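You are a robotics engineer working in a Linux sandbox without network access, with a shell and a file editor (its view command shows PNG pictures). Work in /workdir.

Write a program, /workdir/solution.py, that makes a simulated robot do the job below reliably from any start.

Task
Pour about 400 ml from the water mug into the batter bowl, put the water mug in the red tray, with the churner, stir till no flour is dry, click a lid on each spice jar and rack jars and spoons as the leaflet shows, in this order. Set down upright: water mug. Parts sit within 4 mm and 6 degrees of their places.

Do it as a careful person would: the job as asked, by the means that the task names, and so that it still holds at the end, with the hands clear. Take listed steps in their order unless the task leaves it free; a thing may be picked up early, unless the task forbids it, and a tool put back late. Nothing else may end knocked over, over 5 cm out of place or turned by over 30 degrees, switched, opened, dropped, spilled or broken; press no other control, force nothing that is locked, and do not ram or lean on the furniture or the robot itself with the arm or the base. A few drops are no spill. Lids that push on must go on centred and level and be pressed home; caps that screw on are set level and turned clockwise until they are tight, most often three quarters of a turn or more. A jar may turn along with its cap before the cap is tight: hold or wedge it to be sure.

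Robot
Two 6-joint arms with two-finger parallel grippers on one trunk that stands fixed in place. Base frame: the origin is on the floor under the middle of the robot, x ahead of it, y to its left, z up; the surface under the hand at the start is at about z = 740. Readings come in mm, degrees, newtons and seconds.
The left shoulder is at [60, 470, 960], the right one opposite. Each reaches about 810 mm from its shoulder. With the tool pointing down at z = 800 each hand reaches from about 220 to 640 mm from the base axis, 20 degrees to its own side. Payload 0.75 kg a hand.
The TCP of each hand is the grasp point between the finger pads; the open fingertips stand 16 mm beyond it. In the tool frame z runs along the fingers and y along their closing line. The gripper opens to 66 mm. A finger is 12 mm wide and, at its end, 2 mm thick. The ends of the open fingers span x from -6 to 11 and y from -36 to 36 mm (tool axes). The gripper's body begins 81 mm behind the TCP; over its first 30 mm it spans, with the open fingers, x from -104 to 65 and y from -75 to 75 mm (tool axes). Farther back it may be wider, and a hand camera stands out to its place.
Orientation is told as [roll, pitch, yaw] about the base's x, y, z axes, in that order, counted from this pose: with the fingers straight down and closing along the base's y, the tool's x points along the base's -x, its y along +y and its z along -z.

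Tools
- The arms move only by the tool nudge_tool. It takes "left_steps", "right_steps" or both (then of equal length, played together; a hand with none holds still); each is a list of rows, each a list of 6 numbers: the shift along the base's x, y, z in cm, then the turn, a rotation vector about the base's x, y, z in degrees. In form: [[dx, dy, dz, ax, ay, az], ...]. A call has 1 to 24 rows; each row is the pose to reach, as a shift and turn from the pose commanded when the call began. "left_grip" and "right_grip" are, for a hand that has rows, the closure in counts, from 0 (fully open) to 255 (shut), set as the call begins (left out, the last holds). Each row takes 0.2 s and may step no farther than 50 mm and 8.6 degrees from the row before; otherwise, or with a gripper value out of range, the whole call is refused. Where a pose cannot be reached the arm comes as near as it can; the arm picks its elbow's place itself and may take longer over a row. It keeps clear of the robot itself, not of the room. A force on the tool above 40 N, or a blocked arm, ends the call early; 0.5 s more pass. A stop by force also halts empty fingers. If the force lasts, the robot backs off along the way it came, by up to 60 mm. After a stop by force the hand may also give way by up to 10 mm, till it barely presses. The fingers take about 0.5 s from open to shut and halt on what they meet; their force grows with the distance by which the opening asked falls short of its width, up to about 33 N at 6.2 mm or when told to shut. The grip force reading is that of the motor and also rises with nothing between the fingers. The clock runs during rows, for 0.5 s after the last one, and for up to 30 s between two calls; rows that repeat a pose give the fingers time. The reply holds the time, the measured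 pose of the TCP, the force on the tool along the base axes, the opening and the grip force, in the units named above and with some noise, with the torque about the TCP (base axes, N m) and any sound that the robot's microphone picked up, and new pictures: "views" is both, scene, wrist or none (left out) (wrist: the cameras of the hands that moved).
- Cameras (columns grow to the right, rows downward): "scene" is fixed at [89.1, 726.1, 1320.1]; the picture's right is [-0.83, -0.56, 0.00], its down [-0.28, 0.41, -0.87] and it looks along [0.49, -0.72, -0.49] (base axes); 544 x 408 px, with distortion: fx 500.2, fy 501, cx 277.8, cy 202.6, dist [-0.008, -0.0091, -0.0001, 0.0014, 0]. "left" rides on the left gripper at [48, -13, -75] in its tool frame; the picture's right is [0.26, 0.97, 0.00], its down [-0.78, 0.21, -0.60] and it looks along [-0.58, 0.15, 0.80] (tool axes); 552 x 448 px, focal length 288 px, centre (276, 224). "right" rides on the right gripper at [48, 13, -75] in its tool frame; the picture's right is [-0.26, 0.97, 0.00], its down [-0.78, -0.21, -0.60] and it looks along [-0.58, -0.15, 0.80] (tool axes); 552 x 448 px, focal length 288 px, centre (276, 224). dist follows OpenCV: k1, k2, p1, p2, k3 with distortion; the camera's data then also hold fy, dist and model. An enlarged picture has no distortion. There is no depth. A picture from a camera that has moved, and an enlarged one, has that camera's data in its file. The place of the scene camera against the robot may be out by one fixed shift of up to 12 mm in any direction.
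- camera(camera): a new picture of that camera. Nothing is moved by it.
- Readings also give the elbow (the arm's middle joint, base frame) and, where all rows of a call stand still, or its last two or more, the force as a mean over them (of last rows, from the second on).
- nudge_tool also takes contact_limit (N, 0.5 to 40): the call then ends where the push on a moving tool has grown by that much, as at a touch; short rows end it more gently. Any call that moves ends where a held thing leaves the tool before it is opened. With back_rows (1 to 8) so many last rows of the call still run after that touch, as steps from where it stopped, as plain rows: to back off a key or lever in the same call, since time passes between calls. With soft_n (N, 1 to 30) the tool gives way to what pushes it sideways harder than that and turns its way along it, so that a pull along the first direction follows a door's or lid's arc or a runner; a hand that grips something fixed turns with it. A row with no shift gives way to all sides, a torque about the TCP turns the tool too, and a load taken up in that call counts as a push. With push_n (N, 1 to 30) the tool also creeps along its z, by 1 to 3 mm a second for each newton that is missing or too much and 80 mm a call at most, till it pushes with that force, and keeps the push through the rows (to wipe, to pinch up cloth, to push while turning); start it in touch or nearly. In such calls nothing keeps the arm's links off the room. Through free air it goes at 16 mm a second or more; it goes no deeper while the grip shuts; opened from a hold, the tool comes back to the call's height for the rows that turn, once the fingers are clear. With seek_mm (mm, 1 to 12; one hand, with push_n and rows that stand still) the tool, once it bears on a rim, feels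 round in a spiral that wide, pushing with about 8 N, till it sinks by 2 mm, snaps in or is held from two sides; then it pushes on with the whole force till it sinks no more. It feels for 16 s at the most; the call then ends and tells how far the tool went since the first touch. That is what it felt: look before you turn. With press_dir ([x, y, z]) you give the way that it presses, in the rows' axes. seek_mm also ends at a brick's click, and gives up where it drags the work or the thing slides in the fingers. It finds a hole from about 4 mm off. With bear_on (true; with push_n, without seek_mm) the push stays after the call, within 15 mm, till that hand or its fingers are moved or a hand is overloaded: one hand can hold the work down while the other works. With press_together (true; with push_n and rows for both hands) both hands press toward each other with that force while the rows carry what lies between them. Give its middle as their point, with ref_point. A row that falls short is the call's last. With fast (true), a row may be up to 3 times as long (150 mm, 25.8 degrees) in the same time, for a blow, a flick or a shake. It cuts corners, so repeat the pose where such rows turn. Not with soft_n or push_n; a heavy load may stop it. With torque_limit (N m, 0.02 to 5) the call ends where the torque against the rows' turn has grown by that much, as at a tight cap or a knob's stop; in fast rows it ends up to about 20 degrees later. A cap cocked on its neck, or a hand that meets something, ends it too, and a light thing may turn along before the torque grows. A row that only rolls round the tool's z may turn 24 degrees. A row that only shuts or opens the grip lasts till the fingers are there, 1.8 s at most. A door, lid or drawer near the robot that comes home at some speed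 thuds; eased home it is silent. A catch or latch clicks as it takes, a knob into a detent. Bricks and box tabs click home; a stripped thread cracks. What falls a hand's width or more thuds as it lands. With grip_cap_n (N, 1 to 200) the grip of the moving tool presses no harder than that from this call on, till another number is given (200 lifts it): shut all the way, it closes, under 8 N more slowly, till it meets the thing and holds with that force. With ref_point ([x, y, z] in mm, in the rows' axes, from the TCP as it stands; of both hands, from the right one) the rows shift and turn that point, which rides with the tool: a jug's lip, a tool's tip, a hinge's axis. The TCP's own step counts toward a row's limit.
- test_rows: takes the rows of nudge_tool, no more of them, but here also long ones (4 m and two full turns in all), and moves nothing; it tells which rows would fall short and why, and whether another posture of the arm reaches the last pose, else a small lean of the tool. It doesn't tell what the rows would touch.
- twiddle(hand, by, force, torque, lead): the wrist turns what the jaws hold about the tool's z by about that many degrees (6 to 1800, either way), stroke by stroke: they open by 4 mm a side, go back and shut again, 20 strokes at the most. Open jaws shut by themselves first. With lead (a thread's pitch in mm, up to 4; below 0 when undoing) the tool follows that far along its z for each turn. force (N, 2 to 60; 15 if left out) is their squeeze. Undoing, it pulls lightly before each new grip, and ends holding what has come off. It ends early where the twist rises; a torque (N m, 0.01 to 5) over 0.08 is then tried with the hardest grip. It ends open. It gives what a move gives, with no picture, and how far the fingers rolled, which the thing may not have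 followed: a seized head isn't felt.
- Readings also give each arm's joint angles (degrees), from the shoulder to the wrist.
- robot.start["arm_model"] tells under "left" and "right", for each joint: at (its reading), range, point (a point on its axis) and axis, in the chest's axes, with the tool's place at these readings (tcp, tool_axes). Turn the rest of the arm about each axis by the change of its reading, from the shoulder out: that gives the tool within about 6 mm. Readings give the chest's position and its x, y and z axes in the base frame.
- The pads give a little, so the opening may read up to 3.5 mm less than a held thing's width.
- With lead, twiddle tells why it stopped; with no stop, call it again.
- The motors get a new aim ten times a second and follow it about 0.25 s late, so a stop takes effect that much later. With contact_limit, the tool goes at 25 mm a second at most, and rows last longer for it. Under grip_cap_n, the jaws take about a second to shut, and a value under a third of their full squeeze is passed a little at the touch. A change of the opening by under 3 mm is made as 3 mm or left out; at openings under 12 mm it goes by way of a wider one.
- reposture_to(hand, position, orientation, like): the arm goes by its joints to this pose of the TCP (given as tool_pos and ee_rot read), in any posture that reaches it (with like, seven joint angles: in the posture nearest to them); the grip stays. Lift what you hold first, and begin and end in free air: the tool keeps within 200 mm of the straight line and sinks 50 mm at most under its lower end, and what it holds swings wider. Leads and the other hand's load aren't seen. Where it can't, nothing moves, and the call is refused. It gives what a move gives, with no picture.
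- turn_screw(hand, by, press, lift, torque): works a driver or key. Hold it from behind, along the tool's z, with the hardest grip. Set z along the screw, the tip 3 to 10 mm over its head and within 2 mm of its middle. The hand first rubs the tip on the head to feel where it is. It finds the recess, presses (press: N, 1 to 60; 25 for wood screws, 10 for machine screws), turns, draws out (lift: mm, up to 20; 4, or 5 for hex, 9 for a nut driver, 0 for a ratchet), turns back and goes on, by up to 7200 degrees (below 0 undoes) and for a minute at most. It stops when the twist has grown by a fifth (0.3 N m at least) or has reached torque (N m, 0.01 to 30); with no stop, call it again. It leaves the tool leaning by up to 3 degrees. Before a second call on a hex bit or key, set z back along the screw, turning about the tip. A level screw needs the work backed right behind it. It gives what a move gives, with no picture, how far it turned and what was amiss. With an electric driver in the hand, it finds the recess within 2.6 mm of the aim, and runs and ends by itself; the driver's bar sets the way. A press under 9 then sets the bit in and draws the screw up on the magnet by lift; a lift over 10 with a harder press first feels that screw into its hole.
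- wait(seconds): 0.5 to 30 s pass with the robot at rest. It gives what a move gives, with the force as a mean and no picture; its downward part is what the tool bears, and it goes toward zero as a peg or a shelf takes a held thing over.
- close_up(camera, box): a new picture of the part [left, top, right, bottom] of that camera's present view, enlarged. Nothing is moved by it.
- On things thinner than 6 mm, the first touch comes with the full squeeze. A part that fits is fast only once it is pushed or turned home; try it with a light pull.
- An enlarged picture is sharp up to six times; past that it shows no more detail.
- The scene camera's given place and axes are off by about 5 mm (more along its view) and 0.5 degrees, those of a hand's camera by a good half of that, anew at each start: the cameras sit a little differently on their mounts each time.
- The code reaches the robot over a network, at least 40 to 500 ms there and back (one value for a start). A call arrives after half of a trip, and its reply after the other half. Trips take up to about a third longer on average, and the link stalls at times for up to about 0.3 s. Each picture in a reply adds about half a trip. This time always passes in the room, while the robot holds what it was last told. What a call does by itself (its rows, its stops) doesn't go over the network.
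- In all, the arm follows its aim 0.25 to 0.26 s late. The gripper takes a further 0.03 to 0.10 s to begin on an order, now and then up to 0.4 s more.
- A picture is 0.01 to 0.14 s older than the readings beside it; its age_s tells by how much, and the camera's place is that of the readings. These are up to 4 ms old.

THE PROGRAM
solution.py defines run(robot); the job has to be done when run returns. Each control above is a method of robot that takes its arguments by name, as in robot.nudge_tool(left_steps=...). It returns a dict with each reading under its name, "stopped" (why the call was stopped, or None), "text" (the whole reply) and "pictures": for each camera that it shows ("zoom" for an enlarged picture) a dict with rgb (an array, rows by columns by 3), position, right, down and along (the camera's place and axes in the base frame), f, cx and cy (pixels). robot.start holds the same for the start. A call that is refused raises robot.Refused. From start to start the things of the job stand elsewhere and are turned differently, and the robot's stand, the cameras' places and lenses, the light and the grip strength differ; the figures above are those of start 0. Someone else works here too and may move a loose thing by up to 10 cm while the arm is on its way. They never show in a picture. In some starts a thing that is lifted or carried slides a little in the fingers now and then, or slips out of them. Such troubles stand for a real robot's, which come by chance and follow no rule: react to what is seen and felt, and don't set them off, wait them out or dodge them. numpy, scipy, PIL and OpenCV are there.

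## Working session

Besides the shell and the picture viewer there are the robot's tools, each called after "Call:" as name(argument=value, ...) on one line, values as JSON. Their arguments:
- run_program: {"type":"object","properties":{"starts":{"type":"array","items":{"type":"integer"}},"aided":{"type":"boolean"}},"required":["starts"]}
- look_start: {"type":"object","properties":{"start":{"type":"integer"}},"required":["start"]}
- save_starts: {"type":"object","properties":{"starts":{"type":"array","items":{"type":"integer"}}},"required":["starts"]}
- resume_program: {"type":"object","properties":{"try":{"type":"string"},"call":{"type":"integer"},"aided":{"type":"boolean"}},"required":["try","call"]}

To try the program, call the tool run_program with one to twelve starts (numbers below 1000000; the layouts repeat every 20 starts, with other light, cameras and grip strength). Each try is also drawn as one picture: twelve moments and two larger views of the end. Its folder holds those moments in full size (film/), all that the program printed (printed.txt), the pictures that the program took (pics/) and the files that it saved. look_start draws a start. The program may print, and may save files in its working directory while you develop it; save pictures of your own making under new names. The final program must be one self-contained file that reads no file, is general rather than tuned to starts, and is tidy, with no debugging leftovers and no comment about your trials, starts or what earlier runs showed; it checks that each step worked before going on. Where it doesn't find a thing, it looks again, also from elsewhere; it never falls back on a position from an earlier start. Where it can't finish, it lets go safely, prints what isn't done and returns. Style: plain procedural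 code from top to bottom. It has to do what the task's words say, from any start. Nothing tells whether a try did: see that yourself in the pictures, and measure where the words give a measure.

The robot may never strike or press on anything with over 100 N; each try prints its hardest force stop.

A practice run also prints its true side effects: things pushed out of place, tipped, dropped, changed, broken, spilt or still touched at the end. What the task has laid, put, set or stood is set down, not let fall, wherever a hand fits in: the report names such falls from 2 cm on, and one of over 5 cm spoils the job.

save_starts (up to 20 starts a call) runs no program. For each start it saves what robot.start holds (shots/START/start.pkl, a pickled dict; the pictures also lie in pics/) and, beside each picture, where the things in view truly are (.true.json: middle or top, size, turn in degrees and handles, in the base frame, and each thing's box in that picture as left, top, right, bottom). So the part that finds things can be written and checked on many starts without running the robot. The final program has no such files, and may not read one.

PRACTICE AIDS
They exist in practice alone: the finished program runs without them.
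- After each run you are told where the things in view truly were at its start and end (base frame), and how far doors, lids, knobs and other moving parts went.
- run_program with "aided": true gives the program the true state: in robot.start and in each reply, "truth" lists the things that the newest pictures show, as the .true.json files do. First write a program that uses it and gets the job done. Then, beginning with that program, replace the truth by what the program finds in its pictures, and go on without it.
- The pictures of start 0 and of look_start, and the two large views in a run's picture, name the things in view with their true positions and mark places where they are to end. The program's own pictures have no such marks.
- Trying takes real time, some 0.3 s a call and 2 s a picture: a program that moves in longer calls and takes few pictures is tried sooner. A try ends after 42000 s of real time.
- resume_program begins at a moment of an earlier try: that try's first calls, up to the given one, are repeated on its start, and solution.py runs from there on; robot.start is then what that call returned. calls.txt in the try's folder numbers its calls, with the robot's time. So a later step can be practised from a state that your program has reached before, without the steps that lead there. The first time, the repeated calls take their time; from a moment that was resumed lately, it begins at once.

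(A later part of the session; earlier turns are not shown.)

```bash
cd /workdir; cat parts/e_plan.py parts/f_hands.py
```

```text
# ------------------------------------------------------------- keeping clear

# Boxes round the rail, the bracket, the camera and the wrist: x from, x to, half width, z from, z to.
HAND_BOXES = ((-36, 36, 75, -111, -81), (-104, -36, 32, -125, -81), (38, 65, 26, -88, -62), (-40, 40, 42, -215, -111))
HAND_POINTS = np.array([(x, y, z) for x0, x1, half, z0, z1 in HAND_BOXES
                        for x in np.linspace(x0, x1, 4) for y in np.linspace(-half, half, 2 + half // 12)
                        for z in np.linspace(z0, z1, 2 + (z1 - z0) // 40)])
FINGER_POINTS = np.array([FINGER[k:k + 4] + t * (FINGER[k + 4:k + 8] - FINGER[k:k + 4])
                          for k in (0, 4) for t in np.linspace(0, 1, 6)]).reshape(-1, 3)
STAND_FRONT = 190.0
CORNER_PAUSE = 0.5  # rows, in which the trailing arm catches up


def arm_points(hand, path, gap):
    """Points on the hand and forearm, and points on the fingers, all along a path."""
    local = np.concatenate([(FINGER_POINTS + [0, gap / 2, 0]) * [1, side, 1] for side in (-1, 1)])
    body, fingers = [], []
    for q in path:
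        point, axes = tool_pose(hand, q)
        body += [point + HAND_POINTS @ axes.T, np.linspace(*links(hand, q)[:2], 8) - 45 * UP]
        fingers.append(point + local @ axes.T)
    return np.concatenate(body), np.concatenate(fingers)


def clearance(points, things):
    """The least distance of points from these things, the leaflet behind the rack and the robot's stand."""
    least = np.maximum(points[:, 0] - STAND_FRONT + 30, points[:, 2] - TABLE - 130).min()
    if state.leaflet:
        x, y, z = to_local(state.leaflet, points).T
        least = min(least, np.max([(LEAFLET_LEAN * z - x - 4) * 0.92, abs(y) - LEAFLET_HALF - 3, z - LEAFLET_HEIGHT], axis=0).min())
    points = points[points[:, 2] < TABLE + MUG_HEIGHT + 40]
    for thing in things if len(points) else ():
        x, y, z = to_local(thing, points).T
        for x0, x1, y0, y1, margin, top in BULK[thing.kind]:
            across, above = box_distance(x, y, x0, x1, y0, y1) - margin, z - top
            least = min(least, np.where((across > 0) & (above > 0), np.hypot(across, above), np.maximum(across, above)).min())
    return least


def path_clearance(hand, path):
    """The least distance of an arm and its load from anything, the table included."""
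    arm = state.arms[hand]
    points = list(arm_points(hand, path, arm.gap))
    if arm.load:
        load = to_world(arm.grasp, bulk_points(arm.load))
        points += [point + load @ axes.T for point, axes in (tool_pose(hand, q) for q in path)]
    points = np.concatenate(points)
    return min(clearance(points, known_things()), points[:, 2].min() - TABLE)


def raised(hand, q, height):
    """The same hand pose lifted to a height, and drawn in as far as that takes."""
    point, axes = tool_pose(hand, q)
    if height <= point[2] - TABLE:
        return q
    for back in range(0, 200, 15):
        lifted = joints_for(hand, at(point, height) - back * direction(azimuth_to(hand, point)), axes)
        if within_limits(lifted):
            return lifted
    return q


def forward(axes):
    """The heading at right angles to the closing line, away from the hand's camera."""
    return heading(np.cross(axes[:, 1], UP))


def squared(hand, point, axes):
    """Tool axes turned about the vertical to face away from the shoulder."""
    return rot_z(azimuth_to(hand, point) - forward(axes)) @ axes


def travel(hand, goal):
    """Queue the lowest way to a joint pose that keeps clear. The mug stays upright.

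    The other arm makes way first, unless one of the two watches the other at the bowl.
    """
    arm, other, with_mug = state.arms[hand], OTHER[hand], carries(hand, 'mug')
    at_bowl = carries(other, 'mug') or carries(other, 'churner') or carries(hand, 'churner')
    if SIDE[other] * tool_pose(other)[0][1] > -380 and not at_bowl:
        park(other)
    finish(other)
    if arm.adrift:
        finish(hand)
        fix_aim(hand, *arm.aim)
    need = 30 if with_mug else 22
    need_at_ends = min(need, path_clearance(hand, [arm.q, goal]) - 2)
    far = with_mug or apart(tool_pose(hand)[0], tool_pose(hand, goal)[0]) > 120

    def room(*corners):
        return path_clearance(hand, np.concatenate([np.linspace(a, b, 2 + int(abs(a - b).max() / 4))
                                                    for a, b in zip(corners, corners[1:])]))

    ways = []
    for height in (0, 105, 130, 165, 200, 240, 275, 310)[far:]:
        tops = [raised(hand, q, height) for q in (arm.q, goal)]
        if with_mug:
            tops[1:1] = [joints_for(hand, point, squared(hand, point, axes))
                         for point, axes in (tool_pose(hand, q) for q in tops)]
        at_ends = min(room(arm.q, tops[0]), room(tops[-1], goal)) - need_at_ends
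        ways.append((min(at_ends + 2, room(*tops) - (need if height else need_at_ends)), tops + [goal]))
        if ways[-1][0] > 0:
            break
    corners = max(ways, key=lambda way: way[0])[1]
    for number, corner in enumerate(corners):
        if abs(corner - arm.q).max() > 0.7:
            pause(hand, CORNER_PAUSE if number and arm.way else 0)
            swing(hand, corner, BRISK if 0 < number < len(corners) - 1 else STEADY)


def park(hand):
    """Go up and aside, clear of the table's things and of the other arm."""
    swing(hand, raised(hand, state.arms[hand].q, 260))
    swing(hand, joints_for(hand, SHOULDER[hand] + [280, -SIDE[hand] * 30, 90], tool_axes(0)), BRISK)


def strain(q):
    """How awkward a posture is for fine work."""
    if not within_limits(q) or abs(q[3]) > 80:
        return np.inf
    return (q[3] / 45) ** 2 + (q[5] / 120) ** 2 + max(0, 48 - q[2]) / 7 + max(0, q[1] - 60) / 4 + max(0, 12 - abs(q[4])) / 3


# ----------------------------------------------------------------- looking

SURVEY = {  # reach, azimuth, height, tilt, roll
    'right': [(350, 25, 310, 20, 90), (330, 35, 230, -25, 60), (380, 20, 270, -25, 30), (410, 40, 230, -15, 15),
              (400, 35, 340, 5, 0), (330, 5, 320, -25, 0), (440, -5, 260, -5, -15), (270, 45, 250, 30, -45),
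              (390, 45, 340, 10, -105), (480, 25, 250, 35, -135)],
    'left': [(510, -55, 360, 10, -150), (450, -50, 240, 10, -135), (370, -35, 260, 30, -135), (490, -65, 270, 35, -105),
             (420, -50, 300, -15, -30), (460, -15, 330, 25, 0), (270, -15, 300, 10, 30), (430, -35, 250, -25, 60),
             (450, -15, 240, 40, 105), (500, 0, 300, 30, 150)],
}
WANTED_SHARE = {'rack': 0.55, 'churner': 0.6, 'bowl': 0.85, 'tray': 0.75}


def take_view(hand):
    """A picture from a hand, at the end of its queued way."""
    return make_view(hand, finish(hand, picture=True)['pictures'][hand])


def enlarge(view, point, radius):
    """An enlarged picture of the part of a view round a point."""
    half = radius * view.f / ((point - view.place) @ view.axes[:, 2])
    box = np.clip(project(view, point) + [[-half], [half]], 0, view.free.shape[::-1])
    try:
        reply = state.robot.close_up(camera=view.hand, box=[int(side) for side in box.ravel()])
    except state.robot.Refused:
        return view
    return make_view(view.hand, reply['pictures']['zoom'])


def survey_views(swerve):
    """Pictures of the whole table from the empty hands, with all poses swung aside by an angle."""
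    views = []
    for hand in SIDE:
        park(hand)
    for hand, poses in SURVEY.items():
        if not state.arms[hand].load:
            set_gap(hand, FULL_GAP)
            for reach, azimuth, height, tilt, roll in poses:
                point = at(SHOULDER[hand] + reach * direction(azimuth + swerve), height)
                swing(hand, joints_for(hand, point, tool_axes(azimuth + swerve, tilt, roll)))
                views.append(take_view(hand))
            park(hand)
    return views


def survey():
    """Calibrate the arms and find everything, with more pictures as long as something is missing."""
    views = []
    for swerve in (0, -12, 10):
        views += survey_views(swerve)
        calibrate(views)
        if state.leaflet and len(known_things()) == len(state.things):
            break
    for thing in known_things():
        thing.home = Record(origin=thing.origin, axes=thing.axes)


def eye_pose(hand, target, distance, azimuth, tilt, roll=0):
    """Joint readings that put a point into the free middle of the hand's picture."""
    axes = tool_axes(azimuth, tilt, roll)
    return joints_for(hand, target - axes @ [48 - 0.31 * distance, 0, 0.95 * distance - 75], axes)


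def views_round(place):
    """Three pictures of the table round a place, from the nearer empty hand."""
    hand = min(SIDE, key=lambda hand: apart(SHOULDER[hand], place) + 999 * bool(state.arms[hand].load))
    if not state.arms[hand].load:
        set_gap(hand, FULL_GAP)
    views = []
    for roll in (-65, 0, 65):
        poses = [eye_pose(hand, at(place, 30), 350, azimuth_to(hand, place), tilt, roll) for tilt in range(-15, 60, 12)]
        for q in [q for q in poses if strain(q) < 4 and path_clearance(hand, [q]) > 30][:1]:
            travel(hand, q)
            views.append(take_view(hand))
    return views


def move_contents(support, before):
    """What stands in the rack or the tray has gone along with it."""
    for thing in known_things():
        if thing.support is support:
            thing.origin, thing.axes = to_world(support, to_local(before, thing.origin)), support.axes @ before.axes.T @ thing.axes
            loosen(thing, 3, 3)


def find_in(views):
    before = [posed(thing, thing.origin, thing.axes) for thing in state.things]
    found = place_things(views) if views else []
    for thing in found:
        loosen(thing, 20, 20)
        move_contents(thing, before[thing.number])
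    for shift in (8, 2) if found else ():
        for view in views:
            view.sightings = [fit for thing in found for fit in sightings_of(thing, [view], shift)]
        absorb(views)
    for thing in found:
        if not thing.home or (thing.kind == 'rack' and apart(thing.origin, thing.home.origin) > 50):
            thing.home = Record(origin=thing.origin, axes=thing.axes)


def find_lost():
    """Look for what is lost: first where it last was, then all over the table. The rest is 'missing'."""
    for thing in state.things:
        if thing.status == 'lost' and thing.home:
            find_in(views_round(thing.origin))
    for swerve in (5, -8):
        if any(thing.status == 'lost' for thing in state.things):
            find_in(survey_views(swerve))
    for thing in state.things:
        if thing.status == 'lost':
            thing.status = 'missing'


def measure(view, target):
    """Refine a thing's place by a view. False if it does not show about where it was thought to be."""
    view.sightings = []
    if target.kind == 'bowl':
        clarity, place = match_rim([enlarge(view, at(target.origin, BOWL_HEIGHT), 115)], target.origin, 18, 1)
        if clarity < 2.5:
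            return False
        target.origin = place
    else:
        fits = [sight(view, target, (8, 8, 1, 0, 0, 5), reaches) for reaches in ((6, 4, 3), (20, 10, 5, 3))]
        fit = max(filter(convincing, fits), key=lambda fit: fit.match, default=None)
        if not fit:
            return False
        jump = apart(fit.origin, target.origin)
        target.origin, target.axes = at(fit.origin, target.origin[2] - TABLE), fit.axes
        loosen(target, max(0.7, jump), 0.3 if jump < 2 else 3)
        view.sightings = [fit]
    for thing in known_things(target):
        if not thing.support:
            view.sightings += [fit for fit in sightings_of(thing, [view], 3) if apart(fit.origin, thing.origin) < 2.5]
    absorb([view])
    return True


def vantages(hand, target, point, axes):
    """Joint poses near a working pose from which a thing shows well, the best first."""
    arm = state.arms[hand]
    view = blank_view(hand, arm.q, arm.lens)
    tilt = np.degrees(np.arccos(-axes[2, 2]))
    edges = to_world(target, np.concatenate([piece[1] for piece in outline(target, 300 * UP)]))
    choices = []
    for steeper in (0,) if tilt < 15 else np.arange(0, tilt + 1, 14):
        turned = turn(steeper * unit(np.cross(UP, axes[:, 2]))) @ axes
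        for x, y, z in product((0, -22, -50, 30), (0, -60, 60, -120, 120), (-85, -110, -145, -190, -250)):
            eye = point + turned @ [x, y, z]
            view.q = joints_for(hand, eye, turned)
            if strain(view.q) < 7:
                view.place, view.axes = camera_pose(view)
                share = min(in_sight(view, target, edges).mean() / WANTED_SHARE.get(target.kind, 0.95), 1)
                slant = max(0, 0.8 - unit(view.place - edges.mean(0))[2])
                choices.append((length(eye - point) / 120 + abs(y) / 100 + steeper / 50 + 6 * slant - 5 * share, view.q))
    tried = []
    for _, q in sorted(choices, key=lambda choice: choice[0]):
        eye = tool_pose(hand, q)[0]
        if all(length(eye - other) > 50 for other in tried) and path_clearance(hand, [q]) > 14:
            tried.append(eye)
            yield q


def lose(thing):
    thing.status = 'lost'
    raise Trouble('the %s is not where it was' % thing.name)


def measure_from(hand, target, poses):
    """Measure a thing from the first of these joint poses, and from the next if it does not show. Gives the view."""
    was = target.origin
    for q in islice(poses, 2):
        travel(hand, q)
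        view = take_view(hand)
        if measure(view, target):
            break
    else:
        lose(target)
    if apart(was, target.origin) > 15:
        raise Trouble('the %s has moved' % target.name)
    return view


def inspect(hand, target, point, axes):
    """Measure a thing from near a working pose."""
    return measure_from(hand, target, vantages(hand, target, point, axes))


def watch(hand, target):
    """Measure a thing from afar, out of the other hand's way."""
    def easiest(swerve):
        poses = [(distance / 150 + tilt / 15, eye_pose(hand, at(target.origin, 70), distance,
                                                       azimuth_to(hand, target.origin) + swerve, tilt))
                 for distance, tilt in product((380, 440, 500, 560), range(12, 50, 6))]
        return min(poses, key=lambda pose: pose[0] + strain(pose[1]) + 99 * (path_clearance(hand, [pose[1]]) < 30))[1]

    measure_from(hand, target, map(easiest, (0, 18)))

# ---------------------------------------------------------------- handling
# A hold is how the tool takes a thing, in the thing's frame. A site is where a thing stands or is
# to stand; its yaw is None where any will do. A stance is a hand with a hold at a site.

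HOVER = 85.0
LIFT = 35.0
RELEASE_PAUSE = 1.5  # rows
ROUND = ('lid', 'jar', 'capped')
EASY_COST, RESTAGE_COST, LEFT_COST = 7.0, 4.0, 3.0
SPOON_GAP = 15.0  # at a smaller opening a spoon has rolled in the fingers


def make_hold(pad, axes, depth, opening, gaps, cost, **more):
    """The pads meet at `pad`, `depth` beyond the TCP; `gaps` is the range of the opening when they hold.
< truncated lines 336-365 >
...lt) + abs(aside)) / 8)


def mug_holds():
    """One finger inside the rim and one outside, opposite the lip that pours and well aside of the handle."""
    for side, tilt, aside in product((1, -1), (14, 20, 26, 31, 36, 42, 50), (*range(-115, -24, 10), *range(25, 116, 10))):
        lip = rot_z(aside + 180)
        yield make_hold(lip @ [-38, 0, MUG_HEIGHT - 6.5], lip @ tool_axes(90 * side, tilt), 0, 30, (1.2, 11), (tilt / 18) ** 2,
                        away=55 * UP, lip=lip, side=side)


HOLDS = {
    **{kind: list(round_holds(kind)) for kind in ROUND},
    'spoon': list(spoon_holds()), 'churner': list(churner_holds()), 'mug': list(mug_holds()),
}


def make_site(origin, yaw=None, support=None):
    return Record(origin=origin, yaw=yaw, support=support)


def site_of(thing):
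    return make_site(thing.origin, None if thing.kind in ROUND else yaw_of(thing), thing.support)


def work_pose(stance, origin=None, yaw=None):
    spin = rot_z(stance.yaw if yaw is None else yaw)
    return (stance.site.origin if origin is None else origin) + spin @ stance.hold.point, spin @ stance.hold.axes


def room_for(stance, thing):
    """The clearance on the way in and out of a stance; none if the arm cannot go that way."""
    point, axes = work_pose(stance)
    there = posed(thing, stance.site.origin, rot_z(stance.yaw))
    shifts = [t * there.axes @ stance.hold.away for t in (1, 0.6, 0.3, 0.12, 0)] + [t * LIFT * UP for t in (0.4, 1)]
    path = [joints_for(stance.hand, point + shift, axes) for shift in shifts]
    bends = np.array(path)[:, 4] * np.sign(path[0][4])
    if max(map(strain, path)) == np.inf or bends.min() < 4 or abs(np.diff(path, axis=0)).max() > 50:
        return 0
    body, fingers = arm_points(stance.hand, path, stance.hold.opening)
    if thing.kind in ('mug', 'spoon') and stance.site.origin is not thing.origin:
        fingers = np.r_[fingers, to_world(there, bulk_points(thing)) + 4 * UP]
    if fingers[:, 2].min() < TABLE + 1:
        return 0
    return min(clearance(body, known_things(thing) + [there]), body[:, 2].min() - TABLE - 3,
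               clearance(fingers, known_things(thing, stance.site.support)))


def best_stance(hand, thing, hold, site, bound=np.inf):
    """The easiest way for a hand to bring a hold to a site, if one costs less than the bound."""
    if bound <= 0 or apart(SHOULDER[hand], site.origin) > 800:
        return None
    yaws = [site.yaw]
    if site.yaw is None:
        swerves = np.arange(-135, 136, 15) if hold.axes[2, 2] < -0.999 else np.arange(-64, 65, 8)
        yaws = azimuth_to(hand, site.origin) - forward(hold.axes) + swerves
    stances = [Record(hand=hand, hold=hold, site=site, yaw=yaw) for yaw in yaws]
    for stance in stances:
        stance.cost = strain(joints_for(hand, *work_pose(stance)))
    best = None
    for stance in sorted(stances, key=lambda stance: stance.cost):
        room = room_for(stance, thing) if stance.cost < bound else 0
        stance.cost += max(0, 12 - room) ** 2 / 16
        if room > 1.5 and stance.cost < bound:
            best, bound = stance, stance.cost
    return best


def stances_at(thing, site, holds):
    """All hands and holds that work at a site, the easiest first."""
    stances = [best_stance(hand, thing, hold, site) for hand in SIDE for hold in holds]
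    return sorted(filter(None, stances), key=lambda stance: stance.cost + stance.hold.cost)


def best_move(thing, stances, site):
    """Of these stances, the one whose hold serves best at another site too: cost and both stances."""
    best = (np.inf, None, None)
    for stance in stances:
        cost = stance.cost + stance.hold.cost
        other = cost < best[0] and best_stance(stance.hand, thing, stance.hold, site, best[0] - cost)
        if other:
            best = (cost + other.cost, stance, other)
    return best


def free_sites(thing, hands, reserved=(), count=10):
    """Bare places for a thing that these hands reach with ease, off the reserved points, those near it first."""
    spots = table_grid(25).reshape(-1, 3)
    spots = spots[(spots[:, 0] > STAND_FRONT + 80) & (spots[:, 0] < 640) & (abs(spots[:, 1] + 90) < 520)]
    room = np.min([side_distance(other, spots) - 45 * (other.kind == 'rack') for other in known_things(thing)]
                  + [length((spots - point)[:, :2]) - 40 for point in reserved], axis=0)
    room -= length(bulk_points(thing)[:, :2]).max()
    cost = length(spots - thing.origin) / 150 + np.maximum(0, 45 - room) / 12 + 99 * (room < 14)
    for hand in hands:
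        reach = length((spots - SHOULDER[hand])[:, :2])
        cost += np.maximum(0, reach - 530) / 25 + np.maximum(0, 400 - reach) / 50
    chosen = []
    for number in np.argsort(cost)[:min(np.sum(cost < 99), 12 * count)]:
        if len(chosen) < count and all(apart(spots[number], spot) > 40 for spot in chosen):
            chosen.append(spots[number])
    turns = (180, 135, -135, 90, -90) if thing.kind == 'spoon' else (None,)
    return [make_site(spot, angle and azimuth_to(hands[-1], spot) + angle) for spot in chosen for angle in turns]


def direct_move(thing, hand, goal, bound):
    """The easiest way for a hand to take a thing straight to a goal, if one costs less than the bound: cost and both stances."""
    best = (bound, None, None)
    for hold in HOLDS[thing.kind]:
        put = best_stance(hand, thing, hold, goal, best[0] - hold.cost)
        pick = put and best_stance(hand, thing, hold, site_of(thing), best[0] - hold.cost - put.cost)
        if pick:
            best = (hold.cost + put.cost + pick.cost, pick, put)
    return best


def plan_route(thing, goal, restage_cost):
    """The first move of the easiest route to a goal, which may lead by way of a free site. The right hand comes first."""
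    best = direct_move(thing, 'right', goal, np.inf)
    by_left = direct_move(thing, 'left', goal, best[0] - LEFT_COST)
    best = by_left if by_left[1] else best
    if best[0] > (EASY_COST if apart(thing.origin, goal.origin) > 20 else 3 * EASY_COST):
        puts = stances_at(thing, goal, HOLDS[thing.kind])
        worth_it = puts and puts[0].cost + puts[0].hold.cost + restage_cost < best[0]
        picks = worth_it and stances_at(thing, site_of(thing), HOLDS[thing.kind])
        for site in free_sites(thing, [picks[0].hand, puts[0].hand]) if picks else ():
            cost, pick, put = best_move(thing, picks[:10], site)
            if cost + restage_cost < best[0]:
                cost += restage_cost + best_move(thing, puts[:8], site)[0]
                best = min(best, (cost, pick, put), key=lambda move: move[0])
    return best[1:]


def held_pose(hand):
    point, axes = tool_pose(hand)
    grasp = state.arms[hand].grasp
    return point + axes @ grasp.origin, axes @ grasp.axes


def carry_pose(hand, origin, axes):
    """The tool pose that gives the load this pose."""
    grasp = state.arms[hand].grasp
    return origin - axes @ grasp.axes.T @ grasp.origin, axes @ grasp.axes.T


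def note_grasp(hand, origin, axes):
    """Keep a pose as the load's, in the tool's frame."""
    point, tool = tool_pose(hand)
    state.arms[hand].grasp = Record(origin=(origin - point) @ tool, axes=tool.T @ axes)


def holding(hand):
    arm = state.arms[hand]
    return arm.pick.hold.gaps[0] < arm.gap < arm.pick.hold.gaps[1]


def check_load(hand):
    """Make sure that the load is still there."""
    arm = state.arms[hand]
    finish(hand)
    if not holding(hand) or (arm.load.kind == 'spoon' and arm.gap < SPOON_GAP):
        raise Trouble('the %s has slipped' % arm.load.name)


def measure_load(view, spread):
    """Measure how a lid sits in the fingers, if its top shows."""
    arm = state.arms[view.hand]
    check_load(view.hand)
    if unit(to_local(arm.grasp, arm.mount[0]) - BULK[arm.load.kind][0][5] * UP)[2] > 0.21:
        view.free = view.past_fingers
        fit = sight(view, posed(arm.load, *held_pose(view.hand)), spread, (20, 10, 5, 3), arm.pick.hold.point)
        if fit and fit.match > 0.6:
            note_grasp(view.hand, fit.origin, fit.axes)


def grip(thing, stance):
    """Look at a thing, go to it and shut the fingers on it. From steeply above, a round thing needs only the close look."""
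    hand, hold, arm = stance.hand, stance.hold, state.arms[stance.hand]
    steep = thing.kind in ROUND and hold.axes[2, 2] < -0.93

    def pose(share):
        yaw = stance.yaw if thing.kind in ROUND else yaw_of(thing)
        point, axes = work_pose(stance, thing.origin, yaw)
        return point + share * rot_z(yaw) @ hold.away, axes

    if steep or arm.gap < hold.opening - 5:
        set_gap(hand, hold.opening)
    if not steep:
        inspect(hand, thing, *pose(0))
        set_gap(hand, hold.opening)
    travel(hand, joints_for(hand, *pose(1)))
    slide(hand, *pose(0.45))
    view = take_view(hand)
    if steep:
        seen = measure(view, thing)
    else:
        fit = sight(view, thing, (4, 4, 1, 0, 0, 3), (12, 6, 3))
        seen = not fit or fit.shown < 0.4 or fit.match > 0.35
    if not seen:
        lose(thing)
    slide(hand, *pose(0), GENTLE)
    point = settle(hand, *pose(0), *hold.leeway)
    if thing.kind not in ROUND:
        stand_still(hand, 2)  # the joints may creep on
        settle(hand, point, pose(0)[1], 1.3, 1.8)
    for squeeze in hold.squeezes:
        set_gap(hand, 0, squeeze)
        stand_still(hand, 1 if thing.kind in ROUND else 3)
    arm.pick = stance
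    if not holding(hand) or (thing.kind == 'spoon' and arm.gap < SPOON_GAP):
        release(hand, hold.opening)
        slide(hand, *pose(1))
        lose(thing)
    if thing.kind in ROUND:
        thing.axes = rot_z(stance.yaw)
    stance.site, stance.yaw = site_of(thing), yaw_of(thing)
    arm.load, thing.status = thing, 'held'
    point, axes = tool_pose(hand)
    off_centre = (point + 6 * axes[:, 2] - pose(0)[0] - 6 * pose(0)[1][:, 2]) @ axes[:, 1]
    pushed = 0 if thing.kind == 'mug' else off_centre * axes[:, 1]
    note_grasp(hand, to_world(thing, (hold.creep, 0, 0)) + pushed, thing.axes)


def pick_up(thing, stance):
    grip(thing, stance)
    point, axes = tool_pose(stance.hand)
    slide(stance.hand, point + LIFT * UP, axes, STEADY if thing.kind in ROUND else GENTLE)


def fetch(thing, goal):
    """Take a thing so that it can go to a goal, setting it down on the way if need be. Gives the stance there."""
    for restage_cost in (RESTAGE_COST, 3 * RESTAGE_COST, np.inf):
        pick, put = plan_route(thing, goal, restage_cost)
        if not pick:
            raise Trouble('no hand can bring the %s to its place' % thing.name)
        pick_up(thing, pick)
        if put.site is goal:
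            return put
        set_down(put)


def hover(stance, origin):
    """Bring the load to a place from above."""
    hand, axes = stance.hand, rot_z(stance.yaw)
    travel(hand, joints_for(hand, *carry_pose(hand, origin + 22 * UP, axes)))
    slide(hand, *carry_pose(hand, origin, axes), GENTLE)
    check_load(hand)


def centre(stance, origin, across, way=UP):
    hand = stance.hand
    settle(hand, *carry_pose(hand, origin, rot_z(stance.yaw)), across, 2.2, state.arms[hand].grasp.origin, way)


def sticking(hand, place):
    """How far a hand that is lowered in free air may stay above its aim."""
    return 2.5 + (apart(place, SHOULDER[hand]) / 380) ** 2


def lower(stance, origin, heights):
    """Step the load down through these heights over a place till something bears it. Gives its height then."""
    hand, since = stance.hand, state.arms[stance.hand].q
    for height in heights:
        step_to(hand, *carry_pose(hand, origin + height * UP, rot_z(stance.yaw)), True, since)
        reached = held_pose(hand)[0][2] - origin[2]
        if reached > height + sticking(hand, origin):
            break
    return reached


def shoulder_way(hand, place):
    """How a place moves for each mm that the shoulder alone raises it."""
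    return UP + (SHOULDER[hand][2] - place[2]) / apart(place, SHOULDER[hand]) * direction(azimuth_to(hand, place))


def probe(stance, mouth):
    """Try if the load passes a mouth. Only the shoulder moves, so the load does not skid if it lands on the edge."""
    hand, arm = stance.hand, state.arms[stance.hand]
    shoulder = np.eye(6)[1]
    rest = arm.q - sag(hand, arm.q) + np.where(shoulder, arm.lag[1], arm.lag.mean(0))
    level = mouth[2] - 4
    drop = held_pose(hand)[0][2] - level
    for beyond in np.arange(2, sticking(hand, mouth) + 1.5, 2.5):
        goal = rest + shoulder * np.degrees((drop + beyond) / apart(mouth, SHOULDER[hand]))
        command(hand, [(arm.aim_q + goal) / 2, goal, goal])
        if held_pose(hand)[0][2] < level:
            return True
    return False


def entries(stance, mouth, across):
    """Feel round with the load at a mouth. Yields each place at which it passes."""
    way = shoulder_way(stance.hand, mouth)
    hover(stance, mouth - UP + 7.5 * way)
    for radius, angle in ((0, 0), (2, 180), (2, 0), (2, 240), (2, 120), (2, 300), (2, 60), (3.8, 180), (3.8, 0)):
        aim = mouth + radius * direction(stance.yaw + angle)
        centre(stance, aim - UP + 7.5 * way, across, way)
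        if probe(stance, aim):
            yield aim


def release(hand, gap):
    set_gap(hand, gap)
    pause(hand, RELEASE_PAUSE)


def let_go(stance):
    """Open the fingers and back away. The load stays at the height of the stance's site."""
    hand, arm = stance.hand, state.arms[stance.hand]
    thing, (origin, axes) = arm.load, held_pose(hand)
    thing.origin, thing.axes = at(origin, stance.site.origin[2] - TABLE), rot_z(heading(axes[:, 0]))
    thing.support, thing.status, arm.load = stance.site.support, 'known', None
    loosen(thing, 3, 5)
    if thing.kind == 'mug':
        set_gap(hand, arm.gap + 6)
        stand_still(hand, 4)
    release(hand, stance.hold.opening)
    point, axes = tool_pose(hand)
    slide(hand, point + (0.5 if thing.kind in ROUND else 0.8) * rot_z(stance.yaw) @ stance.hold.away, axes)


def set_down(stance):
    """Stand the load on the table, the tray or the floor of a slot."""
    origin = aim = stance.site.origin
    in_slot = stance.site.support is the('rack')
    hover(stance, origin + 13 * UP)
    for _ in range(3):
        centre(stance, aim + 13 * UP, 1.0 if stance.site.support else 3.0)
        height = lower(stance, aim, (7, 3, -0.5))
        miss = (held_pose(stance.hand)[0] - origin) * [1, 1, 0]
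        if height < 6 and length(miss) < (1.8 if in_slot else 4 if stance.site.support else 8):
            break
        aim = aim - 0.6 * miss
    let_go(stance)


def put_aside(hand):
    """Set the load down where it was taken, or else on a free site."""
    arm = state.arms[hand]
    thing, source = arm.load, arm.pick.site
    taken = source.support or clearance(source.origin + bulk_points(thing) @ rot_z(arm.pick.yaw).T, known_things()) < -4
    stances = (best_stance(hand, thing, arm.pick.hold, site) for site in (free_sites(thing, [hand]) if taken else ()))
    set_down(next(filter(None, stances), arm.pick))
```

```bash
cd /workdir; sed -n 14,46p parts/f_hands.py; cat parts/h_spices.py parts/i_run.py
```

```text
def make_hold(pad, axes, depth, opening, gaps, cost, **more):
    """The pads meet at `pad`, `depth` beyond the TCP; `gaps` is the range of the opening when they hold.

    The tool may miss its pose by `leeway`, across and in height. The fingers shut with each
    of `squeezes` in turn, which drives the thing along its x by `creep`.
    """
    return Record(**{'point': np.array(pad) - depth * axes[:, 2], 'axes': axes, 'away': -HOVER * axes[:, 2], 'opening': opening,
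                     'gaps': gaps, 'cost': cost, 'leeway': (1.2, 1.5), 'squeezes': (FULL_SQUEEZE,), 'creep': 0, **more})


def round_holds(kind):
    for tilt in (0, 10, 20, 28, 35, 42, 49, 56):
        lowest = 8 * np.cos(np.radians(tilt)) + 6 * np.sin(np.radians(tilt)) + 2.5
        if kind == 'lid':
            yield make_hold(lowest * UP, tool_axes(0, tilt), 8, 57, (44, 50), tilt / 9, leeway=(2.2, 2.0))
        elif kind == 'jar':
            yield make_hold(38 * UP, tool_axes(0, tilt), 6, 53, (37, 44), tilt / 13, leeway=(1.4, 2.5))
        else:
            yield make_hold((CAPPED_HEIGHT - 7) * UP, tool_axes(0, tilt), 6, 56, (44, 50), tilt / 13, leeway=(1.5, 2.5))


def spoon_holds():
    """At the root of the handle, level and gently, or the spoon rolls. It sits best with its handle toward the camera."""
    for (facing, pad, cost), lean in product(((180, (14, 0, 21), 0), (0, (25, 0, 23.5), 6)), (0, 10, 20, 30, 40, -15)):
        yield make_hold(pad, tool_axes(facing, lean), 6, 32, (1.5, 26), cost + (lean / 16) ** 2, squeezes=(7, 14), creep=-1.5)


def churner_holds():
    """Near the end of the shaft. As that is round, the fingers may lean away from a neighbour."""
    for tilt, aside in product((0, -12, 12, 24), (0, 8, -8, 15, -15)):
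        yield make_hold((-66, 0, SHAFT_HEIGHT), turn([aside, 0, 0]) @ tool_axes(180, tilt), 4 + abs(aside) / 4.3, 28, (11, 18),
                        (abs(tilt) + abs(aside)) / 8)



# ------------------------------------------------------------ getting ready
# The jars, lids, spoons and rack are first brought to where the right hand can work them in one move each.

HANDY_REACH = (240.0, 595.0)
RACK_REACH = 730.0  # the farthest from the shoulder that a jar can be put in a hole with ease
RACK_SHIFT, RACK_TURN = 40.0, 14.0  # the most that the rack may be drawn out of its place
RACK_GYRATION = 110.0
HOOK_PLAY = 15.0  # how far the fingertips move in a hole before they bear on its edge
SPOON_HEEL = np.array([-12.0, 0, 0])  # a spoon turns about this point when its handle is pushed


def rack_site(place, yaw=None):
    rack = the('rack')
    return make_site(to_world(rack, np.r_[place, RACK_FLOOR]), yaw, rack)


def foreseen(racked, function, thing, *more):
    """What a function gives for a thing, once all jars have their lids and so many of them stand in the rack."""
    now = state.things
    state.things = [posed(other, other.origin, other.axes) for other in now if other.kind != 'lid']
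    for number, name in enumerate(SPICES):
        the(name).kind = 'capped'
        if number < racked:
            the(name).origin = rack_site(HOLES[name]).origin
    result = function(the(thing.name), *more)
    state.things = now
    return result


def easy_to_rack(jar, origin):
    jar.origin = origin
    pick = direct_move(jar, 'right', rack_site(HOLES[jar.name]), 2 * EASY_COST)[1]
    return bool(pick) and pick.cost < 2.5


def handy(thing, origin):
    """Whether a place suits the right hand for what is still to be done with a thing."""
    return HANDY_REACH[0] < apart(origin, SHOULDER['right']) < HANDY_REACH[1] \
        and (thing.name not in SPICES or foreseen(SPICES.index(thing.name), easy_to_rack, thing, origin))


def move_away(thing, reserved=()):
    """Put a thing on a free site, a handy one if there is any."""
    if thing.kind == 'spoon':
        turn_within_reach(thing)
    sites = free_sites(thing, ['right'], reserved, 24)
    sites = [site for site in sites if handy(thing, site.origin)] or sites
    if not sites:
        raise Trouble('there is no free site for the %s' % thing.name)
    direct = (site for site in sites for hand in SIDE if direct_move(thing, hand, site, EASY_COST)[1])
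    put = fetch(thing, next(direct, sites[0]))
    set_down(put)
    inspect(put.hand, thing, *work_pose(put))


def bring_near(thing):
    need(thing)
    if not handy(thing, thing.origin):
        move_away(thing)


def push_path(thing, line):
    """The joint path that takes the tips of the shut fingers down to a line in a thing's frame, along it and up again.

    None if there is no room for one.
    """
    hand, tips = nearer_hand(thing.origin), to_world(thing, line)
    tips = [tips[0] + height * UP for height in (50, 30, 12)] + list(tips) + [tips[-1] + height * UP for height in (20, 50)]
    for swerve, tilt in product((0, 15, -15, 30, -30), range(10, 56, 4)):
        axes = tool_axes(azimuth_to(hand, tips[0]) + swerve, tilt)
        path = [joints_for(hand, tip - 16 * axes[:, 2], axes) for tip in tips]
        if max(map(strain, path)) < 2.5 and clearance(np.concatenate(arm_points(hand, path, 0)), known_things(thing)) > 5:
            return path


def make_room(thing, line, zone, margin):
    """Move away what is within a margin of a zone's points, or keeps the hand from pushing a thing along a line."""
    end = to_world(thing, line[-1])
    wrist = end - 80 * direction(azimuth_to(nearer_hand(thing.origin), end))
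    for other in sorted(known_things(), key=lambda other: apart(other.origin, wrist)):
        if other.kind in ROUND + ('spoon',) and other.kind != thing.kind and not other.support:
            if side_distance(other, zone).min() < margin or (apart(other.origin, wrist) < 150 and not push_path(thing, line)):
                move_away(other, np.r_[zone, [wrist]])


def push(thing, line):
    """Look at a thing, push it along a line in its frame, and find it again."""
    hand, path = nearer_hand(thing.origin), push_path(thing, line)
    if not path:
        raise Trouble('there is no room to push the %s' % thing.name)
    set_gap(hand, FULL_GAP)
    inspect(hand, thing, *tool_pose(hand, path[len(path) // 2]))
    path = push_path(thing, line) or path
    set_gap(hand, 0)
    pause(hand, 2)
    travel(hand, path[0])
    finish(hand)
    thing.status = 'lost'
    follow(hand, path[1:4])
    settle(hand, *tool_pose(hand, path[3]), 2.5, 2.0)
    follow(hand, path[4:], in_touch=True)
    find_lost()
    need(thing)


def pick_cost(spoon, angle):
    """How hard a spoon is to take after a turn about its heel. A handle toward the arm is best."""
    heel = to_world(spoon, SPOON_HEEL)
    site = make_site(heel + rot_z(angle) @ (spoon.origin - heel), yaw_of(spoon) + angle) if angle else site_of(spoon)
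    costs = [stance.cost + stance.hold.cost for stance in stances_at(spoon, site, HOLDS['spoon'])]
    return min(costs + [20]) + abs(wrap(site.yaw - 180 - azimuth_to(nearer_hand(heel), heel))) / 90


def sweep(angle):
    """The line on which a fingertip turns a spoon about its heel by this angle."""
    return [SPOON_HEEL + 52 * direction(a) + 15 * UP for a in np.linspace(-45 * np.sign(angle), angle - 21 * np.sign(angle), 12)]


def haul(spoon):
    """The line on which a fingertip in the bowl of a spoon draws it toward the nearer arm."""
    way = direction(azimuth_to(nearer_hand(spoon.origin), spoon.origin) + 180) @ spoon.axes
    return [(-32, 0, 12 if distance < 0 else 8) + distance * way for distance in range(-4, 110, 8)]


def best_push(spoon):
    """The line of the sweep or haul that makes a spoon much easier to take, if there is one."""
    costs = {angle: pick_cost(spoon, angle) + 3 for size, sense in product((35, 60, 85, 115, 150), (1, -1))
             for angle in [size * sense] if push_path(spoon, sweep(angle))}
    costs[0] = min(pick_cost(spoon, 0), 20)
    angle = min(costs, key=costs.get)
    far = apart(spoon.origin, SHOULDER[nearer_hand(spoon.origin)]) > 580
    if far and costs[angle] > 12 and push_path(spoon, haul(spoon)):
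        return haul(spoon)
    return sweep(angle) if angle else None


def turn_within_reach(spoon):
    need(spoon)
    for _ in range(0 if spoon.support else 4):
        line = foreseen(len(SPICES), best_push, spoon)
        if not line:
            return
        make_room(spoon, line, to_world(spoon, line + [SPOON_HEEL]), 45)
        push(spoon, line)


def farthest_hole(rack):
    return max((to_world(rack, np.r_[hole, 0]) for hole in HOLES.values()), key=lambda hole: apart(hole, SHOULDER['right']))


def overreach(rack):
    return max(0, apart(farthest_hole(rack), SHOULDER['right']) - RACK_REACH)


def drawn(rack, hole, pull):
    """The rack as it comes to lie when a hole is drawn along. It turns the more, the farther that is from its middle."""
    lever = rack.axes @ np.r_[hole, 0]
    spin = rot_z(np.degrees(np.cross(lever, pull)[2] / (RACK_GYRATION ** 2 + lever @ lever)))
    return posed(rack, rack.origin + lever + pull - spin @ lever, spin @ rack.axes)


def best_pull(rack, least_gain):
    """The front hole and the pull on it that bring all holes within reach, or as near to that as the rack may be moved."""
    toward = direction(azimuth_to('right', farthest_hole(rack)) + 180)
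    fixed = [thing for thing in known_things(rack) if thing.kind in ('bowl', 'tray', 'churner')]
    best = (overreach(rack) - least_gain, None, None)
    for name, distance in product(SPICES[3:], range(6, 60, 2)) if best[0] > 0 else ():
        goal = drawn(rack, HOLES[name], distance * toward)
        turned = abs(wrap(yaw_of(goal) - yaw_of(rack.home)))
        cost = overreach(goal) + turned / 5 + distance / 20
        if cost < best[0] and apart(goal.origin, rack.home.origin) < RACK_SHIFT and turned < RACK_TURN \
                and clearance(to_world(goal, bulk_points(rack)), fixed) > 0:
            best = (cost, HOLES[name], distance * toward)
    return best[1:]


def draw_rack_near(least_gain):
    """If a hole is too far off, hook the fingertips into the front row and draw the rack a little toward the right arm."""
    rack = the('rack')
    need(rack)
    hole, pull = best_pull(rack, least_gain)
    if hole is not None:
        way = unit(pull) @ rack.axes
        line = [np.r_[hole, RACK_FLOOR + 5 - 2 * t] + (t * (length(pull) + HOOK_PLAY) - 8) * way for t in np.linspace(0, 1, 12)]
        make_room(rack, line, to_world(drawn(rack, hole, pull), bulk_points(rack)), 14)
        push(rack, line)


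# ---------------------------------------------------------------- the spices

LID_SEAT = CAPPED_HEIGHT - LID_HEIGHT
LID_MOUTH = LID_SEAT + 10.5  # the height at which a lid that is off its jar's middle lands on the rim
HELD_PRESS, TIP_PRESSES = 25.0, (26.0, 33.0)  # N: with the lid in the fingers, and with the fingertips on its top


def press_lid(jar):
    """Press a lid that rests on its jar home with the tips of the shut fingers. True if it snapped."""
    stance = direct_move(jar, nearer_hand(jar.origin), site_of(jar), np.inf)[1]
    if not stance:
        raise Trouble('no hand reaches the %s jar' % jar.name)
    hand, (point, axes) = stance.hand, work_pose(stance)
    inspect(hand, jar, point, axes)
    tip = np.array([6.0 if axes[2, 2] > -0.999 else 0.0, 0, 16])
    point, snaps = jar.origin + (CAPPED_HEIGHT + 1) * UP - axes @ tip, state.snaps
    set_gap(hand, 0)
    pause(hand, 1)
    travel(hand, joints_for(hand, point + 30 * UP, axes))
    slide(hand, point + 6 * UP, axes, GENTLE)
    settle(hand, point + 6 * UP, axes, 2.0, 3.0, tip)
    for force in TIP_PRESSES:
        if state.snaps == snaps:
            bear_down(hand, point, axes, force)
    slide(hand, point + 30 * UP, axes)
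    return state.snaps > snaps


def put_lid_on(jar):
    """Set the nearest lid that can be brought on a jar, and press on it."""
    goal = make_site(jar.origin + LID_SEAT * UP, None, jar)
    lids = sorted((lid for lid in known_things() if lid.kind == 'lid'), key=lambda lid: apart(lid.origin, jar.origin))
    lid = next((lid for lid in lids if plan_route(lid, goal, RESTAGE_COST)[0]), None)
    if not lid:
        raise Trouble('no lid can be brought to the jar')
    put = fetch(lid, goal)
    hand, snaps = put.hand, state.snaps
    measure_load(inspect(hand, jar, *work_pose(put)), (2, 1, 4, 0, 1, 0))
    for aim in entries(put, at(jar.origin, LID_MOUTH), 1.2):
        bear_down(hand, *carry_pose(hand, at(aim, LID_SEAT + 2), rot_z(put.yaw)), HELD_PRESS)
        if state.snaps > snaps or held_pose(hand)[0][2] < TABLE + LID_SEAT + 7:
            break
    else:
        raise Trouble('the lid does not go on the %s jar' % jar.name)
    jar.origin, jar.kind, jar.snapped = at(held_pose(hand)[0], 0), 'capped', state.snaps > snaps
    let_go(put)
    lid.status = 'used'
    loosen(jar, 3, 5)


def close_jar(jar):
    need(jar)
    if jar.kind == 'jar':
        put_lid_on(jar)
    if not jar.snapped:
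        jar.snapped = press_lid(jar)
    if not jar.snapped:
        raise Trouble('the lid of the %s jar has not snapped on' % jar.name)


def rack_jar(jar):
    rack = the('rack')
    need(jar, rack)
    if not jar.snapped:
        raise Trouble('the %s jar is not closed' % jar.name)
    if jar.support is rack and apart(jar.origin, rack_site(HOLES[jar.name]).origin) < 5:
        return
    if jar.name in SPICES[:3]:
        draw_rack_near(20)
    put = fetch(jar, rack_site(HOLES[jar.name]))
    measure_load(inspect(put.hand, rack, *work_pose(put)), (0, 0, 4, 0, 0, 0))
    put.site = rack_site(HOLES[jar.name])
    for aim in entries(put, at(put.site.origin, RACK_TOP) - 0.5 * direction(put.yaw), 0.8):
        if lower(put, at(aim, RACK_FLOOR), [-1.5]) < 7:
            return let_go(put)
    lose(rack)


def slot_site(slot):
    return rack_site(slot, yaw_of(the('rack')) - 90)


def lies_in(spoon, slot):
    goal = slot_site(slot)
    return spoon.support is the('rack') and apart(spoon.origin, goal.origin) < 2.8 and abs(wrap(yaw_of(spoon) - goal.yaw)) < 4


def rack_spoon(spoon, slot):
    rack = the('rack')
    need(spoon, rack)
    if lies_in(spoon, slot):
        return
    if pick_cost(spoon, 0) > 9:
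        turn_within_reach(spoon)
    put = fetch(spoon, slot_site(slot))
    if spoon.support is not rack:
        inspect(put.hand, rack, *work_pose(put))
    put.site = slot_site(slot)
    put.yaw = put.site.yaw
    set_down(put)
    inspect(put.hand, spoon, *work_pose(put))
    if not lies_in(spoon, slot):
        raise Trouble('%s is off the middle of its slot' % spoon.name)

# ------------------------------------------------------------------ the job

def need(*things):
    for thing in things:
        if thing.status != 'known':
            raise Trouble('the %s has not been found' % thing.name)


def recover():
    """After trouble: back off, find what is lost and empty the hands of all but the churner."""
    for hand, arm in state.arms.items():
        finish(hand)
        if arm.load and not holding(hand):
            arm.load.origin = at(held_pose(hand)[0], 0)
            arm.load.status, arm.load = 'lost', None
        point, axes = tool_pose(hand)
        if point[2] < TABLE + (260 if arm.load else 180):
            if not arm.load and arm.gap < 10:
                release(hand, 25)
            swing(hand, raised(hand, arm.q, point[2] - TABLE + 45), GENTLE)
        if carries(hand, 'mug'):
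            put_aside(hand)
    find_lost()
    for hand, arm in state.arms.items():
        if arm.load and not carries(hand, 'churner'):
            put_aside(hand)


def attempt(what, tries, step, *arguments):
    """Work at a step till it holds. True if it does."""
    for _ in range(tries):
        try:
            if state.troubled:
                recover()
                state.troubled = False
            step(*arguments)
            return True
        except Trouble as trouble:
            print('While trying to %s: %s.' % (what, trouble))
            state.troubled = True
    return False


def do(what, tries, step, *arguments):
    """Attempt a step that the job asks for, and note it if it fails."""
    done = attempt(what, tries, step, *arguments)
    if not done:
        state.undone.append(what)
    return done


def get_ready():
    for lid in things_of('lid'):
        attempt('bring %s near' % lid.name, 3, bring_near, lid)
    for least_gain in (8, 15):
        attempt('draw the rack near', 3, draw_rack_near, least_gain)
    for spoon in things_of('spoon'):
        attempt('bring %s within reach' % spoon.name, 3, turn_within_reach, spoon)
    for name in reversed(SPICES):
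        attempt('bring the %s jar near' % name, 3, bring_near, the(name))


def withdraw():
    for hand in SIDE:
        if SIDE[hand] * tool_pose(hand)[0][1] > -380 or tool_pose(hand)[0][2] < TABLE + 200:
            park(hand)
        finish(hand)


def run(robot):
    state.leaflet, state.water, state.pours, state.troubled, state.undone = None, None, 0, False, []
    start_arms(robot)
    list_things()
    if do('find the things', 2, survey):
        do('pour the water', 5, pour)
        if state.pours:
            do('put the mug in the tray', 4, mug_to_tray)
        get_ready()
        do('stir the batter', 5, stir)
        do('put the churner back', 3, put_churner_back)
        jars = [the(name) for name in SPICES]
        for jar in sorted(jars, key=lambda jar: -jar.origin[1]):
            do('close the %s jar' % jar.name, 5, close_jar, jar)
        for jar in jars:
            do('rack the %s jar' % jar.name, 5, rack_jar, jar)
        for spoon, slot in zip(sorted(things_of('spoon'), key=lambda spoon: spoon.origin[0]), SLOTS):
            do('rack %s' % spoon.name, 10, rack_spoon, spoon, slot)
    do('take the hands away', 3, withdraw)
    print('Not done: %s.' % '; '.join(state.undone) if state.undone else 'All done.')
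```

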